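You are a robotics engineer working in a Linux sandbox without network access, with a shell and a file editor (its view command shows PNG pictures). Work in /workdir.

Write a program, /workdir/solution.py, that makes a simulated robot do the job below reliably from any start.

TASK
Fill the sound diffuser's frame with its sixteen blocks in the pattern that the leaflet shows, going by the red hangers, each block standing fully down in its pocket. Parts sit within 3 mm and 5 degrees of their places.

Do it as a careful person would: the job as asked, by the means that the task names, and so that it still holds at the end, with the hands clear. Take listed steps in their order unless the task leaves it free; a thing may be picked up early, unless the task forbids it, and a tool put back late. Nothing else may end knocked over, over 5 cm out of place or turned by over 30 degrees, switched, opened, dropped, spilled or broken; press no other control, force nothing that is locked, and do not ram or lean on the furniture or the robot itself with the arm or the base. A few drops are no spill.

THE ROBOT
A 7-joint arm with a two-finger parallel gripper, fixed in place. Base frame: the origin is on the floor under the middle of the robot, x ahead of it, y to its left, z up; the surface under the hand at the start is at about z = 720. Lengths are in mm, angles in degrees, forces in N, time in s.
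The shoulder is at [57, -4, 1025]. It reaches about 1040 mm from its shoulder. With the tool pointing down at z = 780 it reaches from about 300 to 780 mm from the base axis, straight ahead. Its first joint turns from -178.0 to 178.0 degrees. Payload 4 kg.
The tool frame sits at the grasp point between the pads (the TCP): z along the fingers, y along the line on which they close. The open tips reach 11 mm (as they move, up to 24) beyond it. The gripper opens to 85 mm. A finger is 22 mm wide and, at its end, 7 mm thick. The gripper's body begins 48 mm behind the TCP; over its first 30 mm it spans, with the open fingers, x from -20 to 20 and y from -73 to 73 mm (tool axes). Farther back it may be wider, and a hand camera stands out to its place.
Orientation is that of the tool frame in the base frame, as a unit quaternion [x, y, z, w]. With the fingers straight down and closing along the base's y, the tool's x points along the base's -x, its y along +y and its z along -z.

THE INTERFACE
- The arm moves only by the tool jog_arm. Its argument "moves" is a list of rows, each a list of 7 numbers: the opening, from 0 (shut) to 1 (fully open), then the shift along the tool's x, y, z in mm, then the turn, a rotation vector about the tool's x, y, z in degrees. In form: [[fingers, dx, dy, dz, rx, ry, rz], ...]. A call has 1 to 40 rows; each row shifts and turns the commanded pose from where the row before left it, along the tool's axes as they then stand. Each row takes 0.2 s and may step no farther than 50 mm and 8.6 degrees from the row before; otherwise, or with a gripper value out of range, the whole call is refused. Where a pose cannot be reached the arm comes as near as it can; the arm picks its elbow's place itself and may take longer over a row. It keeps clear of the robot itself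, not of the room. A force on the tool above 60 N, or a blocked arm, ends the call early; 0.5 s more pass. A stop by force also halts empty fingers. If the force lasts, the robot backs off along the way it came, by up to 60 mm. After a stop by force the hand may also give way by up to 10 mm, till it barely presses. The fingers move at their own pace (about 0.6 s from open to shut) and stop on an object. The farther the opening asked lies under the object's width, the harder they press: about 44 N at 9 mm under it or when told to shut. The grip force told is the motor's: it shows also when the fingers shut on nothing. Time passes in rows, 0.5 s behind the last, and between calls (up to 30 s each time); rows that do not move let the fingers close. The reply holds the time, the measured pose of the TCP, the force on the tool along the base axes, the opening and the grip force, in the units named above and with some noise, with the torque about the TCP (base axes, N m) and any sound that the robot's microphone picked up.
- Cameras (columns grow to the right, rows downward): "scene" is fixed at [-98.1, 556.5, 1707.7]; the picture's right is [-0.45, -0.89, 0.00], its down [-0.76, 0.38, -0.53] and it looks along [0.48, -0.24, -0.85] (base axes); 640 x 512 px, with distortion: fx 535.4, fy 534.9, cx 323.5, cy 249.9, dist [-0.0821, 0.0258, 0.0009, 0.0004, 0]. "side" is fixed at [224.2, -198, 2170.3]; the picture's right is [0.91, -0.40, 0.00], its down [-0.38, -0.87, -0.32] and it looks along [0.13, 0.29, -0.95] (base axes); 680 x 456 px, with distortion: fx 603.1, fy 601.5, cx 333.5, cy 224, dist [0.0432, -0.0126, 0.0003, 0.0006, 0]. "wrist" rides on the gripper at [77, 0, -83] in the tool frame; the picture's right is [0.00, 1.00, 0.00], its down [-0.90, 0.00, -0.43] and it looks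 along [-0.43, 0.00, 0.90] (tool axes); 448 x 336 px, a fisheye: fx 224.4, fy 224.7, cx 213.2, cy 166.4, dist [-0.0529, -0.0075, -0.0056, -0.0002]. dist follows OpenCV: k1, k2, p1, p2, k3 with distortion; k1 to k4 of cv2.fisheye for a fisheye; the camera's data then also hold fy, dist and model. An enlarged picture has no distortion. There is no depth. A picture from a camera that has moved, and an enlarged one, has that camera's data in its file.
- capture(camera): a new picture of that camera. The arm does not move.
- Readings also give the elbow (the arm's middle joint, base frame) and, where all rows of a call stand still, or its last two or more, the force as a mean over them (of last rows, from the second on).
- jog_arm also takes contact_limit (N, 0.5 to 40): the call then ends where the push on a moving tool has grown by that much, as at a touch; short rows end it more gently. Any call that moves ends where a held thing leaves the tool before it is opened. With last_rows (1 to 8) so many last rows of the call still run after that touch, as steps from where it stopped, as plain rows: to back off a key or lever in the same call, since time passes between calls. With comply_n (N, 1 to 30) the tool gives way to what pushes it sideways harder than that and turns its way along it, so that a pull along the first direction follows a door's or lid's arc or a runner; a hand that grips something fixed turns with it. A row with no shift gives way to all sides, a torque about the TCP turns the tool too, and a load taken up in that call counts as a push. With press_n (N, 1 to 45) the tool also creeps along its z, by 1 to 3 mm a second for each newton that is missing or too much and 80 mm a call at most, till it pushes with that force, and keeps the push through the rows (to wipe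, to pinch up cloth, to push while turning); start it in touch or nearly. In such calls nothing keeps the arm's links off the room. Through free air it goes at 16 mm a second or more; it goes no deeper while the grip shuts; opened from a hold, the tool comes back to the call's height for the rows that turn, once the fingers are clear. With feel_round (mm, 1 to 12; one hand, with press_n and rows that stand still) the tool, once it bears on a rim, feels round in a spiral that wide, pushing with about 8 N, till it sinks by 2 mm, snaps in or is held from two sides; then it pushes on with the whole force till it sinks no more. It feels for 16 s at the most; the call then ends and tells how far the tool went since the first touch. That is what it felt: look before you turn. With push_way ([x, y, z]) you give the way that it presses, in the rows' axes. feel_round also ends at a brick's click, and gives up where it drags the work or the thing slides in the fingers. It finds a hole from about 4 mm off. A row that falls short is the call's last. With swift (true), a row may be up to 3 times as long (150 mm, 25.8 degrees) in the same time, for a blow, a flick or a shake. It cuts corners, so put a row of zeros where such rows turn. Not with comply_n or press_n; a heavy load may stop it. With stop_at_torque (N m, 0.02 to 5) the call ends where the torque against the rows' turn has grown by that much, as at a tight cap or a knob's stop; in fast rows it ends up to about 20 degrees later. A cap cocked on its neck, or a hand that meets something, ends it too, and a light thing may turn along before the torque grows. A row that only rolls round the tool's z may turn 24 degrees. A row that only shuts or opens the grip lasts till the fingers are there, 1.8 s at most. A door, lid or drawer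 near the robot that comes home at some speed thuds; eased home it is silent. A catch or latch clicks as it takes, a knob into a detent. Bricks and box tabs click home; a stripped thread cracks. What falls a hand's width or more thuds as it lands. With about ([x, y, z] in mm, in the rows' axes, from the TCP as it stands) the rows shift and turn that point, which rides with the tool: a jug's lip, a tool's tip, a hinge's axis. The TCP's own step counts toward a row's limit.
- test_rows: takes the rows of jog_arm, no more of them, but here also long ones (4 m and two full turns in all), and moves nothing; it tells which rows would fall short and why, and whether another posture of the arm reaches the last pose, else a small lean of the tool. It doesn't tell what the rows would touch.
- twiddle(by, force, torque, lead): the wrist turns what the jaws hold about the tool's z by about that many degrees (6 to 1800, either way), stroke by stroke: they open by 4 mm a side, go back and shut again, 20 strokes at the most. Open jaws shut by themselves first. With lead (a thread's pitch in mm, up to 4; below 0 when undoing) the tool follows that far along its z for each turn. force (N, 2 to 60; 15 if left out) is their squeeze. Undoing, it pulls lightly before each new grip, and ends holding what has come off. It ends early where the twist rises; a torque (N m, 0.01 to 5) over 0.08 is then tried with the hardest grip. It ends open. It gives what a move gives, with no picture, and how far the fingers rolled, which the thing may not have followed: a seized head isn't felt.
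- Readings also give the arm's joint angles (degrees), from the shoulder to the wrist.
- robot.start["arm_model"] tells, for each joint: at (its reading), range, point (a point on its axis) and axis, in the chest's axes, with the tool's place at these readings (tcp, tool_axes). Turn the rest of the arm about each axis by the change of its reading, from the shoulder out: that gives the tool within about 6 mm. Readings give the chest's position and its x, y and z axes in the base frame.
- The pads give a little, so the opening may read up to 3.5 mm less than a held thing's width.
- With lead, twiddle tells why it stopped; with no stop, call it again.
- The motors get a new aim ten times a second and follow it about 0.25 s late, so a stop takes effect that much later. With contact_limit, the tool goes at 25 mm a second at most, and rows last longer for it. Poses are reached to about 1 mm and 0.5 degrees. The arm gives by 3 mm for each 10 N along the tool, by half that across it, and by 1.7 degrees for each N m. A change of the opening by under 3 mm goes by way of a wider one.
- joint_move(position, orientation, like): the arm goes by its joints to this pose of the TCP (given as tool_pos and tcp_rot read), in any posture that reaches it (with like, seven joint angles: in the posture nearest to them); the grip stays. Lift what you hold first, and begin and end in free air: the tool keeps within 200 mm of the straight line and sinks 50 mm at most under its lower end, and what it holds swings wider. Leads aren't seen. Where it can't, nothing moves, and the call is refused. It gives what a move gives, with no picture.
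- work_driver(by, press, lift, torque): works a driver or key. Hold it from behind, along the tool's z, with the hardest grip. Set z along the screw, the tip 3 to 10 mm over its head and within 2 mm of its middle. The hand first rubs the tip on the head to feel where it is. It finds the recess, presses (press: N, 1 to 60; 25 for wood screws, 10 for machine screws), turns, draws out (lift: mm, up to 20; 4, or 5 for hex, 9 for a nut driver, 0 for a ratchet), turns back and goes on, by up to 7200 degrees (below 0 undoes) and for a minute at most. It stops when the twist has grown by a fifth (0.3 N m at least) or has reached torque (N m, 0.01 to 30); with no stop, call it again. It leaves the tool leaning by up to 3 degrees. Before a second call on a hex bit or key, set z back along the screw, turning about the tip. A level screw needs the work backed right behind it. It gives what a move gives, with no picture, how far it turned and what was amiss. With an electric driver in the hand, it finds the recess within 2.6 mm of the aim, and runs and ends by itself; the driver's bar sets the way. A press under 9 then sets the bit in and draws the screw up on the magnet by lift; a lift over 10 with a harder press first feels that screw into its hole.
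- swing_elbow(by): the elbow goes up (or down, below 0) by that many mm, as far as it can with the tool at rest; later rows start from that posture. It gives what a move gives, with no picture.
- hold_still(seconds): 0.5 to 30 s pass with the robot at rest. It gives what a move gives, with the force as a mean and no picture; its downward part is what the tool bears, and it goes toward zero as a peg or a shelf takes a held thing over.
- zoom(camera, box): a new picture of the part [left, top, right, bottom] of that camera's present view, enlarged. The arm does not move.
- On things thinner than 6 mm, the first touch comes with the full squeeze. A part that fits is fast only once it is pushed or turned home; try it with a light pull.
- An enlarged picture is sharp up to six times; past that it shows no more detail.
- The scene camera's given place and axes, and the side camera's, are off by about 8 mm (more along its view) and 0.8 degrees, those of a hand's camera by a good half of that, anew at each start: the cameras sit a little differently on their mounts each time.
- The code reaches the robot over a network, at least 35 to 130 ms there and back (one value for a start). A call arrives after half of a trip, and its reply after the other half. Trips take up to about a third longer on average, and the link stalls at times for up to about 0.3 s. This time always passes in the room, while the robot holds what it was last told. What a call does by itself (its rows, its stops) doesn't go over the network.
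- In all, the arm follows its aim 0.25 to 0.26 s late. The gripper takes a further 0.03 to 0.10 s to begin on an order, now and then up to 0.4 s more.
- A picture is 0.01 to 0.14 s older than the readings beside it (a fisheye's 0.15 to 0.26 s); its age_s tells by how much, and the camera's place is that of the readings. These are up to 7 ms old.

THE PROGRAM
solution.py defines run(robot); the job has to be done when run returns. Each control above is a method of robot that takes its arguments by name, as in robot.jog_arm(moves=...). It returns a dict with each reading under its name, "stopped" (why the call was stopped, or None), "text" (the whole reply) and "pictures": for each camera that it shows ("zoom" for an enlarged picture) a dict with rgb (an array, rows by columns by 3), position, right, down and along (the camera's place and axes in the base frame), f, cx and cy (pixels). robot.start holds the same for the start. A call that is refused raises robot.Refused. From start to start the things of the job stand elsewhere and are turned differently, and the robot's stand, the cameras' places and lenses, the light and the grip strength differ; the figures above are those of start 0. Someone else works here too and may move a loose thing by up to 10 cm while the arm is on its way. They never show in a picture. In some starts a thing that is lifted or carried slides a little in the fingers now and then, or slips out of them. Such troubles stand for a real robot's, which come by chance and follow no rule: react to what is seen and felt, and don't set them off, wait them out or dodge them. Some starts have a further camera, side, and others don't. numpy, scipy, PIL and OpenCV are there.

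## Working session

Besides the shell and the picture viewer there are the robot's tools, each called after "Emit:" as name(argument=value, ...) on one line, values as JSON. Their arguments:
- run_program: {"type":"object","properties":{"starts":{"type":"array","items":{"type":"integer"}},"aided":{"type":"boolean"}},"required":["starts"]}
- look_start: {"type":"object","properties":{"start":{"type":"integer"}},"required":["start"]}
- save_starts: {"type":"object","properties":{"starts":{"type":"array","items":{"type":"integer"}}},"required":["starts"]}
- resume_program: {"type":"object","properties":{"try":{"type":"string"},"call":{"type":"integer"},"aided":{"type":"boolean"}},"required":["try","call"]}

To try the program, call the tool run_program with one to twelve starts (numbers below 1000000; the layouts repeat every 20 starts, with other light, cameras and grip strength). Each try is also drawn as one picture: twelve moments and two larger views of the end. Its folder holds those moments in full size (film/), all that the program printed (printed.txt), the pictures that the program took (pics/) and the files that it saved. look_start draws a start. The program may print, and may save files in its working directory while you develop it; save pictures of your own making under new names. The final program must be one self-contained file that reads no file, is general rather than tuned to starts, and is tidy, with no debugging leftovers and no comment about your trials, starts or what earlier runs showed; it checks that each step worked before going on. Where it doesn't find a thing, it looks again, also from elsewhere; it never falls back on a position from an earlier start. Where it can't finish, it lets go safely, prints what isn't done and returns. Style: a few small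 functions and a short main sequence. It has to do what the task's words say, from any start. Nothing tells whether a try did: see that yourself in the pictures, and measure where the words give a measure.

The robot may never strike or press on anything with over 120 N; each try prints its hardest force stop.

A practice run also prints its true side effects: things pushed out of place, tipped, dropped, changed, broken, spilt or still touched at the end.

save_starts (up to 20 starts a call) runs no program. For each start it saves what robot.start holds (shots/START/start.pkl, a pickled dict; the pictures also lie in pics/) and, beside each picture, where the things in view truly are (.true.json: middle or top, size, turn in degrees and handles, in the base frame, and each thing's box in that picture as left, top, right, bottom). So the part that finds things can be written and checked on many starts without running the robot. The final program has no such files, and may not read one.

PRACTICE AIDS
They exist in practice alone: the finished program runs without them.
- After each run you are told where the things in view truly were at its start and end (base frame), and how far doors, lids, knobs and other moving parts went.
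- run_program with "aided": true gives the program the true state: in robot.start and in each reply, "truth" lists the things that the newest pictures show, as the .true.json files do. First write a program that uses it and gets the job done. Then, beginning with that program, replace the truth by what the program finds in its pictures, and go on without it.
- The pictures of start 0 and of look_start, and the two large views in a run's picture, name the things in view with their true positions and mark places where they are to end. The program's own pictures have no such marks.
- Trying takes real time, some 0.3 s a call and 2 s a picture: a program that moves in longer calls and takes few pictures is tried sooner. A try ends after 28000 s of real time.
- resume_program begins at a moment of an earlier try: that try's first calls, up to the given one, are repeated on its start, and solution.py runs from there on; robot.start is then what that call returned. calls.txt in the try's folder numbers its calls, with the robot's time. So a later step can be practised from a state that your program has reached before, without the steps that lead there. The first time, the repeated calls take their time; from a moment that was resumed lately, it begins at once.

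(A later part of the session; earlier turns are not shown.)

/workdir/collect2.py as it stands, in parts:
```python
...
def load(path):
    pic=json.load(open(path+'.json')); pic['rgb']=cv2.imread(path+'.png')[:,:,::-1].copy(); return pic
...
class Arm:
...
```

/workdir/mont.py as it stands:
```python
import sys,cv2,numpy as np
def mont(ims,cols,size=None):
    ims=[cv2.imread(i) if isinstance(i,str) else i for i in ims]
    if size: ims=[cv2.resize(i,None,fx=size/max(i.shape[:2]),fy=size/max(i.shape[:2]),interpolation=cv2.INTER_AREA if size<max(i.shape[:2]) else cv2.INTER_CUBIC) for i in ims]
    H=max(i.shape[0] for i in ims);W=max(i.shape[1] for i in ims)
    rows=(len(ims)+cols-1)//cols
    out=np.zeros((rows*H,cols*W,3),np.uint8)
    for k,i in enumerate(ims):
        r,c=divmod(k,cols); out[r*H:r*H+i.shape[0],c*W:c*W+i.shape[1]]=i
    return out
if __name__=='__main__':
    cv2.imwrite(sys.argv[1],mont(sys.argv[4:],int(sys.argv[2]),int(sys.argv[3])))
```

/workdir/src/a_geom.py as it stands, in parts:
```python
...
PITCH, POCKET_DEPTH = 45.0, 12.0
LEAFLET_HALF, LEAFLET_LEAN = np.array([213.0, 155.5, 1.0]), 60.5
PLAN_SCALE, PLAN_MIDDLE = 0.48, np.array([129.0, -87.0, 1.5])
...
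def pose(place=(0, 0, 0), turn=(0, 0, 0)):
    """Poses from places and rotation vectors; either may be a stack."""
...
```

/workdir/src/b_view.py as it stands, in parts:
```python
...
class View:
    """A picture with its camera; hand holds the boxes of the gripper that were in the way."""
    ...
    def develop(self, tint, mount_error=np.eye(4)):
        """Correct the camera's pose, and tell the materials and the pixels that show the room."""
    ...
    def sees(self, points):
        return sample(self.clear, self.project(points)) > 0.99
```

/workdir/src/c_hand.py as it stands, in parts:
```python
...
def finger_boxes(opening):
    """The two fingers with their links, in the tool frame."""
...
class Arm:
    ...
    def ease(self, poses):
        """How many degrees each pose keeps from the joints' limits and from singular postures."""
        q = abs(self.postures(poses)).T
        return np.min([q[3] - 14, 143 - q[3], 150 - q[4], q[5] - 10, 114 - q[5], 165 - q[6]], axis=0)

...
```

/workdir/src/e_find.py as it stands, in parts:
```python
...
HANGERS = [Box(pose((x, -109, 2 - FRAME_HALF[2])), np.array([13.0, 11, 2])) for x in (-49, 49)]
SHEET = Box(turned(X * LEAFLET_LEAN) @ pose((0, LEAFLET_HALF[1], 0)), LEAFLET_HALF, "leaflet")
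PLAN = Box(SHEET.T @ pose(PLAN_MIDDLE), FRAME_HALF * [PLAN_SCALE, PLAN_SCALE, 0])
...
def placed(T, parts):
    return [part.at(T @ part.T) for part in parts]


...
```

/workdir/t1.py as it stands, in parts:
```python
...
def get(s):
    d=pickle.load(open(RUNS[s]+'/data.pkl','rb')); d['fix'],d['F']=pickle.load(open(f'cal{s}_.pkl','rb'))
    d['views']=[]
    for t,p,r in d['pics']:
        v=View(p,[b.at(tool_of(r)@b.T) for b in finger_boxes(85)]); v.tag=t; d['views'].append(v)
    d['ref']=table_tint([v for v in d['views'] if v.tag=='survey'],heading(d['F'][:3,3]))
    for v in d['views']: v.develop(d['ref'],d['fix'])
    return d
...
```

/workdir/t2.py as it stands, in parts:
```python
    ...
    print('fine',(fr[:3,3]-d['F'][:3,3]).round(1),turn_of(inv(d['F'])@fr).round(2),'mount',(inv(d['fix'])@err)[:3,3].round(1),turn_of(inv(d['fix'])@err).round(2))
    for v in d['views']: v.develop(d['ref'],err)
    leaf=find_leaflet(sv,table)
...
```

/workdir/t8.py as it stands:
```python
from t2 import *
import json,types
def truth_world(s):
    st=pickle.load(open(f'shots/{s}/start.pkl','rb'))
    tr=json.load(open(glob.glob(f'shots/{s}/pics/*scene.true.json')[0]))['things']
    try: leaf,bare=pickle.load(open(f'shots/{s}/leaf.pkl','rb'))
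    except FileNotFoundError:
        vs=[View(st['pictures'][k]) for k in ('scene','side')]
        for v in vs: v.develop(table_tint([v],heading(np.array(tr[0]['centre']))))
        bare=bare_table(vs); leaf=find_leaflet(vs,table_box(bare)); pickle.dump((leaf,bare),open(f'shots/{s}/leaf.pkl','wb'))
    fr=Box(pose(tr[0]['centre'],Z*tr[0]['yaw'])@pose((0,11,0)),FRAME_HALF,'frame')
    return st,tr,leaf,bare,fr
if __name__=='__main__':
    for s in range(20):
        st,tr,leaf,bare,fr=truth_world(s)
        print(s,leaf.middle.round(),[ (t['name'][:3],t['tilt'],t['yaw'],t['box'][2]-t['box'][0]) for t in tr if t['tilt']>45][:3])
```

View /workdir/pics/m.png

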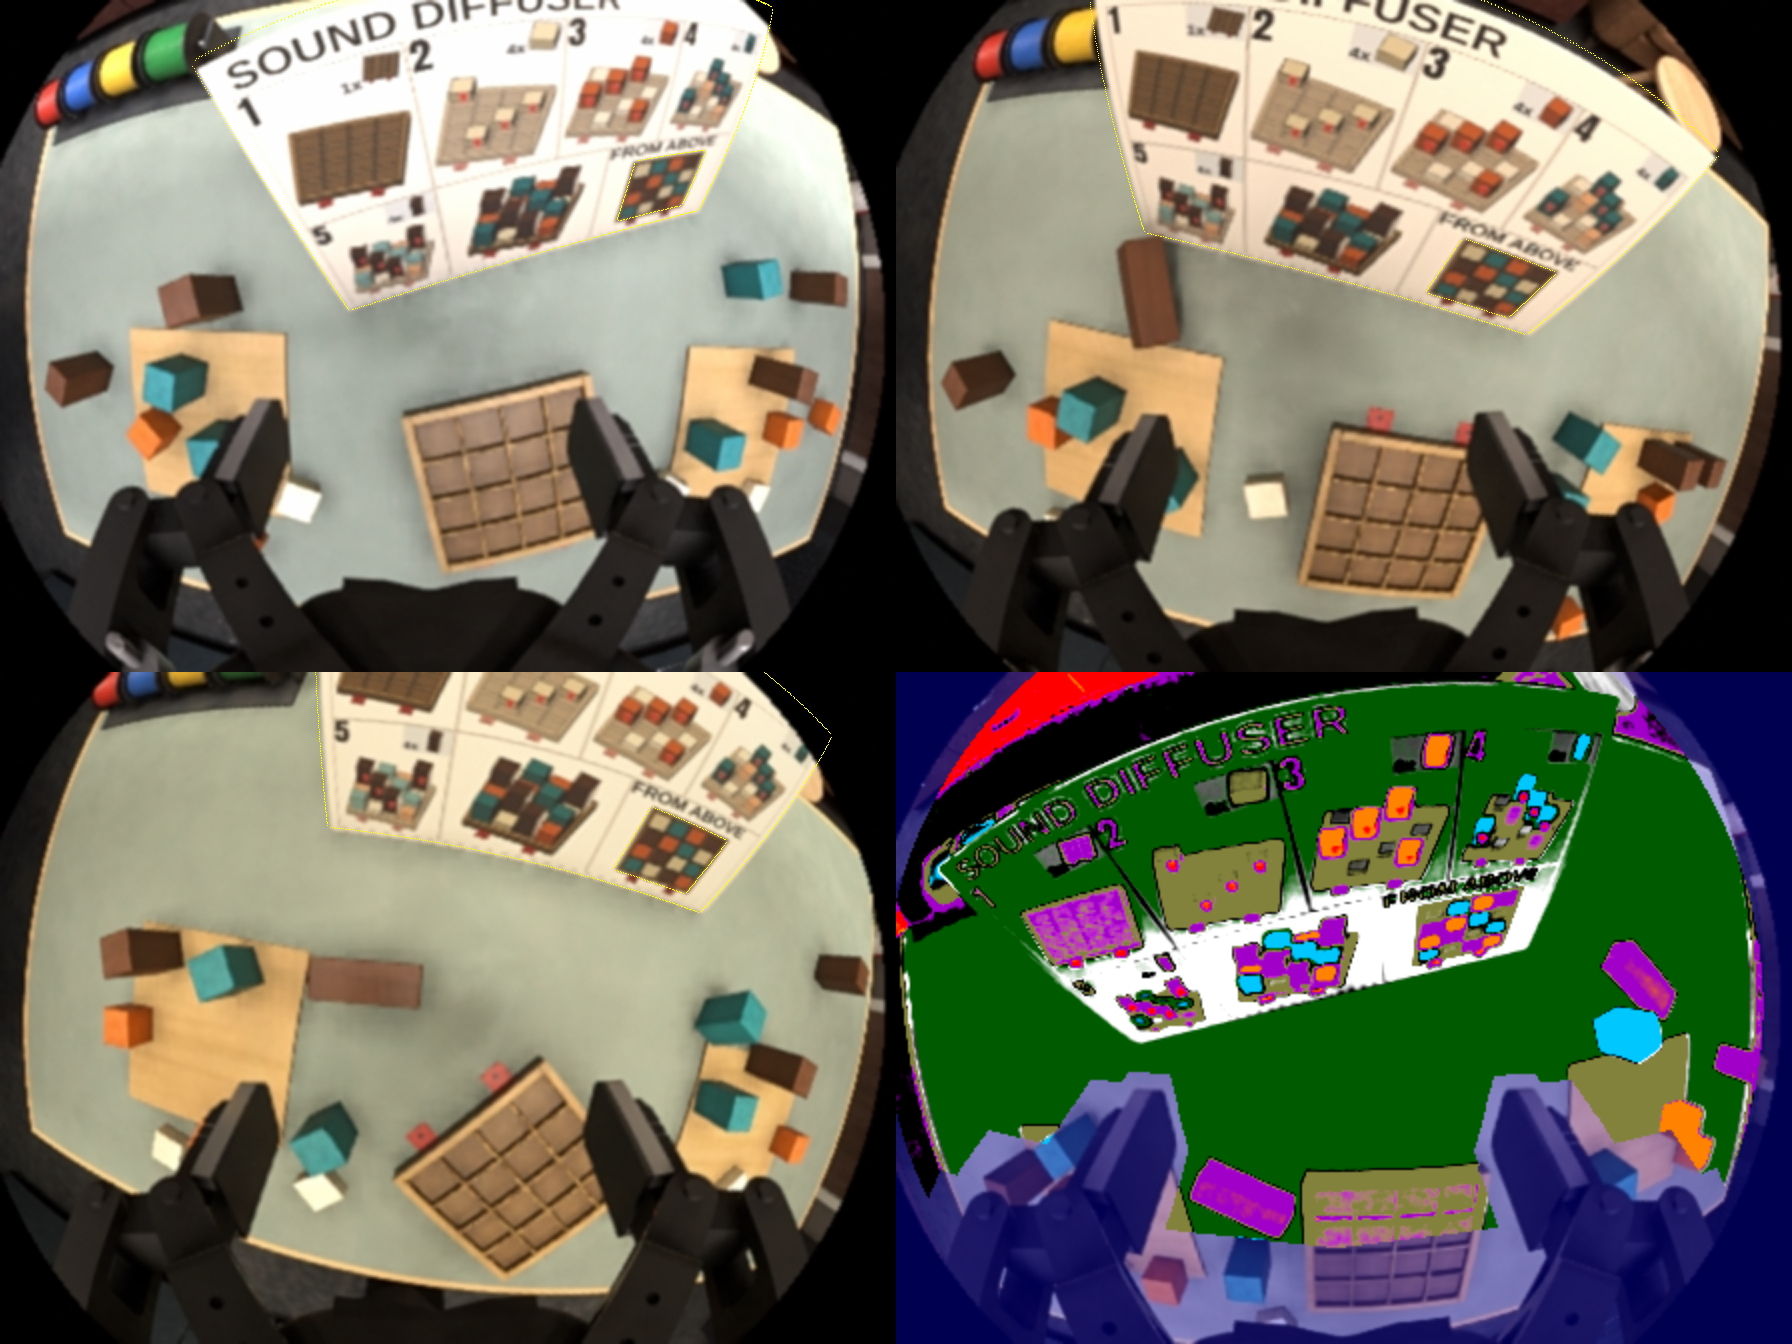

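```bash
cd /workdir && sed -i 's/SHEET = Box(turned(X \* LEAFLET_LEAN)/SHEET = Box(pose(Z * 3.5, X * LEAFLET_LEAN)/' src/e_find.py && sed -i 's/np.array(\[213.0, 155.5, 1.0\]), 60.5/np.array([213.0, 155.5, 1.0]), 60.0/' src/a_geom.py && sed -i "s/    for v in d\['views'\]: v.develop(d\['ref'\],err)/    err=d['fix'] if s!=14 else err\n&/" t2.py && python t2.py | grep -v coarse
```

```text
ctob botc obct tcbo [605. 502. 720.] [  0.    0.  -59.3]/workdir/t2.py:18: RuntimeWarning: invalid value encountered in arccos
  b=min(c,key=lambda b:norm(b.middle-t['centre'])); tilt=np.degrees(np.arccos(abs(b.T[2,2])))
Traceback (most recent call last):
  File "/workdir/t2.py", line 38, in <module>
    bl=find_blocks(sv,table,leaf,fr,[]); print(len(bl),compare(bl,d['truth']),np.diff([t0,t1_,t2,t3,time.time()]).round(1))
                                                       ~~~~~~~^^^^^^^^^^^^^^^
  File "/workdir/t2.py", line 20, in compare
    out.append('%s%.1f/%d/%d'%(k[0],norm(b.middle-t['centre']),round(tilt-t['tilt']),round(dy)))
                                                               ~~~~~^^^^^^^^^^^^^^^^
ValueError: cannot convert float NaN to integer
```

```bash
cd /workdir && sed -i 's/np.arccos(abs(b.T\[2,2\]))/np.arccos(min(1,abs(b.T[2,2])))/' t2.py && python t2.py | grep -v coarse
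```

```text
ctob botc obct tcbo [605. 502. 720.] [  0.    0.  -59.3]
16 c0.7/0/0 t0.9/0/0 o1.4/0/0 b0.6/0/0 b0.7/0/0 o1.2/0/0 t1.8/0/1 c0.9/0/0 o1.4/0/1 b0.8/0/2 c0.1/0/1 t1.8/0/0 t1.1/0/0 c3.1/5/1 b0.7/0/-1 [ 2.5  1.8  0.6 10.8]
ctob botc obct tcbo [736.  26. 720.] [  -0.    -0.  -102.7]
14 c1.8/0/1 t1.8/0/-1 o2.4/0/0 b2.3/0/1 b2.1/0/0 o2.2/0/0 t2.1/0/-1 c1.9/0/0 o112.7/0/23 b1.4/0/0 c334.9/-18/0 t1.0/0/0 t0.5/0/0 c1.2/0/0 b0.6/0/-1 [ 2.   1.9  0.5 10. ]
ctob botc obct tcbo [499. 588. 720.] [  0.    0.  -45.7]
16 c1.6/0/1 t0.8/0/1 o1.6/0/1 b0.9/0/0 b0.8/0/0 o1.2/0/0 t0.7/0/0 c1.6/-3/1 o0.9/0/0 b1.1/0/-1 c0.8/0/0 t1.1/0/1 t0.9/0/0 c0.3/0/0 b1.2/0/1 [ 2.1  1.9  0.6 11.7]
ctob botc obct tcbo [ 773. -100.  720.] [  0.    0.  -71.5]
16 c3.4/5/2 t2.2/0/1 o2.6/0/0 b3.1/0/0 b2.8/0/0 o2.7/0/0 t2.6/0/0 c3.2/-2/3 o1.4/0/2 b1.6/0/0 c2.6/-1/1 t1.7/0/0 t1.6/0/0 c1.9/0/1 b1.7/0/0 [1.9 1.7 0.5 9.7]
ctob botc obct tcbo [727. 111. 720.] [ -0.   -0.  -93.6]
16 c2.0/0/0 t1.2/0/0 o2.0/0/-1 b2.0/0/0 b1.9/0/0 o1.6/0/-1 t1.5/0/0 c2.9/14/-3 o1.3/-2/-1 b2.4/0/0 c1.5/0/0 t1.3/0/0 t1.3/0/0 c1.3/0/2 b1.1/0/0 [ 1.9  1.8  0.5 10.3]
ctob botc obct tcbo [565. 584. 720.] [  0.    0.  -43.2]
16 c0.4/0/0 t0.2/0/0 o0.8/-1/0 b0.5/0/2 b0.6/0/1 o0.9/0/0 t1.6/-1/0 c1.0/-1/1 o1.3/0/1 b0.6/0/0 c0.3/0/0 t0.7/0/0 t0.6/0/0 c0.9/0/1 b1.4/0/0 [1.9 1.8 0.5 8.4]
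ctob botc obct tcbo [691. -85. 720.] [  0.   0. -84.]
14 c1.5/0/1 t1.9/0/0 o1.7/-2/0 b2.4/0/0 b1.7/0/0 o2.2/0/0 t1.9/0/0 c1.8/-3/0 o147.7/0/3 b1.2/0/0 c1.0/0/0 t1.0/0/-1 t0.6/0/-1 c224.9/0/-32 b0.7/0/0 [2.2 1.9 0.5 9. ]
```

```bash
cd /workdir && python t2.py 1 19 | grep -E "^(orange|cream|1[0-9] )" | cut -c1-120 | head -60; python -c "
from t1 import *
for s in (1,19): print([(t['name'][:3],t['centre'],t['tilt']) for t in get(s)['truth'] if t['name'][:3] in ('low','sho')])"
```

```text
orange [486. 254. 751.] 0.9 [481. 237. 756.] 1.5
orange [ 318. -514.  738.] 0.87 [ 310. -511.  740.] 1.46
orange [ 462. -538.  778.] 0.79 [ 472. -527.  756.] 1.35
orange [390. 206. 778.] 0.76 None 0.0
orange [402. 206. 865.] 0.73 None 0.0
orange [378. 230. 738.] 0.71 None 0.0
orange [378. 206. 840.] 0.68 None 0.0
orange [366. 218. 795.] 0.64 None 0.0
orange [354. 218. 751.] 0.59 None 0.0
cream [ 414. -310.  751.] 0.87 [ 413. -307.  735.] 1.48
cream [ 414. -454.  751.] 0.8 [ 421. -454.  744.] 1.51
cream [510. 398. 751.] 0.76 [513. 402. 735.] 1.46
cream [366.  86. 762.] 0.75 None 0.0
cream [402. 110. 865.] 0.73 None 0.0
cream [390.  86. 778.] 0.67 None 0.0
cream [390. 110. 815.] 0.67 None 0.0
cream [366. 110. 778.] 0.45 None 0.0
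cream [ 846. -202.  738.] 0.3 [ 846. -199.  744.] 0.54
14 c1.8/0/1 t1.8/0/-1 o2.4/0/0 b2.3/0/1 b2.1/0/0 o2.2/0/0 t2.1/0/-1 c1.9/0/0 o112.7/0/23 b1.4/0/0 c334.9/-18/0 t1.0/0/0 
19 frame coarse err [-7.6  6.5 16.4] fine [-0.  -0.  16.4] [ 0.  0. -0.] mount [-0.2  0.1 -0.3] [-0.02  0.03  0.01]
orange [ 476. -518.  778.] 0.89 [ 472. -527.  756.] 1.52
orange [ 404. -566.  751.] 0.89 [ 406. -580.  752.] 1.5
orange [500. 238. 795.] 0.86 [495. 245. 756.] 1.51
orange [416. 154. 865.] 0.77 None 0.0
orange [392. 154. 840.] 0.73 None 0.0
orange [392. 166. 738.] 0.7 None 0.0
orange [392. 166. 795.] 0.68 None 0.0
orange [392. 142. 778.] 0.65 None 0.0
orange [368. 154. 778.] 0.65 None 0.0
cream [ 380. -314.  751.] 0.87 [ 375. -320.  739.] 1.42
cream [ 380. -422.  762.] 0.85 [ 376. -425.  744.] 1.49
cream [284.  34. 751.] 0.8 [279.  36. 735.] 1.48
cream [380. 238. 751.] 0.7 None 0.0
cream [380. 226. 815.] 0.67 None 0.0
cream [356. 250. 738.] 0.48 None 0.0
cream [ 824. -650.  865.] 0.45 None 0.0
cream [404. 226. 865.] 0.43 None 0.0
cream [ 884. -662.  815.] 0.36 None 0.0
14 c1.5/0/1 t1.9/0/0 o1.7/-2/0 b2.4/0/0 b1.7/0/0 o2.2/0/0 t1.9/0/0 c1.8/-3/0 o147.7/0/3 b1.2/0/0 c1.0/0/0 t1.0/0/-1 t0.6
[('low', [420.0, -453.0, 744.0], 0), ('sho', [308.0, -510.0, 740.0], 90), ('sho', [470.0, -526.0, 756.0], 0), ('low', [412.0, -306.0, 735.0], 0), ('sho', [369.0, 220.0, 756.0], 0), ('low', [372.0, 98.0, 740.0], 18), ('low', [513.0, 403.0, 735.0], 0)]
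[('low', [375.0, -424.0, 744.0], 0), ('sho', [405.0, -579.0, 752.0], 19), ('sho', [470.0, -526.0, 756.0], 0), ('low', [374.0, -319.0, 739.0], 15), ('sho', [377.0, 156.0, 756.0], 0), ('low', [278.0, 37.0, 735.0], 0), ('low', [376.0, 239.0, 744.0], 0)]
```

```bash
cd /workdir && cat > t14.py <<'E'
from t8 import *
st=pickle.load(open('shots/0/start.pkl','rb')); arm=Arm(types.SimpleNamespace(start=st)); pic=st['pictures']['wrist']
def sp(b,r,t,z=1060): return pose(arm.shoulder*[1,1,0],Z*b)@pose((r,0,z),-Y*t)@DOWN
for name,rings in dict(a=[(330,15,(-52,-26,0,26,52)),(600,20,(39,13,-13,-39))],b=[(300,12,(-55,-28,0,28,55)),(580,20,(42,14,-14,-42))],c=[(300,15,(-55,-33,-11,11,33,55)),(570,20,(42,14,-14,-42))]).items():
    P=np.array([sp(b,r,t) for r,t,bs in rings for b in bs]); print(name,arm.ease(P).round())
    vs=[]
    for T in P:
        v=View(pic,placed(T,finger_boxes(85))); v.stated=T@arm.mount; vs.append(v.develop(np.zeros(2,np.float32)))
    for r in (260,320,400,500,600,700,800,950):
        pts=np.array([[r*np.cos(a),r*np.sin(a),745] for a in np.radians(np.arange(0,76,5))])
        print(r,sum(v.sees(pts)*1 for v in vs))
E
python t14.py
```

```text
a [30. 30. 30. 30. 30. 50. 50. 50. 50.]
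260 [4 4 4 4 3 3 3 2 2 2 2 1 1 1 1 0]
320 [3 3 2 3 3 3 2 2 2 2 1 1 1 1 1 1]
400 [3 3 4 4 4 3 3 3 3 3 3 3 2 2 2 2]
500 [7 7 6 5 6 6 5 5 4 4 4 3 3 3 2 2]
600 [7 6 6 6 6 7 5 5 5 5 4 3 3 4 4 3]
700 [9 9 9 8 8 8 8 7 6 5 5 5 5 5 4 4]
800 [8 8 7 7 8 8 7 6 5 6 6 5 4 4 3 4]
950 [4 4 4 3 3 3 3 3 2 2 2 2 1 1 1 1]
b [29. 29. 29. 29. 29. 49. 49. 49. 49.]
260 [3 3 4 3 3 3 3 2 2 2 2 2 1 1 1 1]
320 [3 3 2 3 3 3 3 3 2 2 2 2 2 2 1 1]
400 [5 5 5 4 4 4 4 4 3 3 3 3 3 3 2 2]
500 [7 7 6 6 6 6 5 5 5 4 4 3 3 3 3 3]
600 [7 6 6 6 6 7 5 5 6 6 5 5 4 4 4 4]
700 [8 8 8 7 7 7 7 6 4 5 5 5 5 4 5 4]
800 [8 7 7 6 7 8 6 5 5 4 5 5 4 4 3 3]
950 [4 4 3 3 3 3 3 2 2 2 2 2 1 1 1 1]
c [27. 27. 27. 27. 27. 27. 48. 48. 48. 48.]
260 [4 4 4 4 4 4 3 3 3 2 2 2 1 1 1 1]
320 [4 3 3 3 3 3 3 3 3 2 2 2 2 2 1 1]
400 [6 6 5 5 5 5 5 4 4 4 4 3 3 3 3 2]
500 [8 7 7 7 6 7 6 6 5 5 5 4 4 3 3 3]
600 [8 8 7 7 8 8 7 6 7 7 5 5 5 5 4 4]
700 [10  9  9  8  9  8  8  7  6  6  6  6  5  5  6  5]
800 [8 8 8 7 8 8 6 6 5 6 5 5 5 4 4 4]
950 [4 4 3 3 3 3 3 2 2 2 2 2 1 1 1 1]
```

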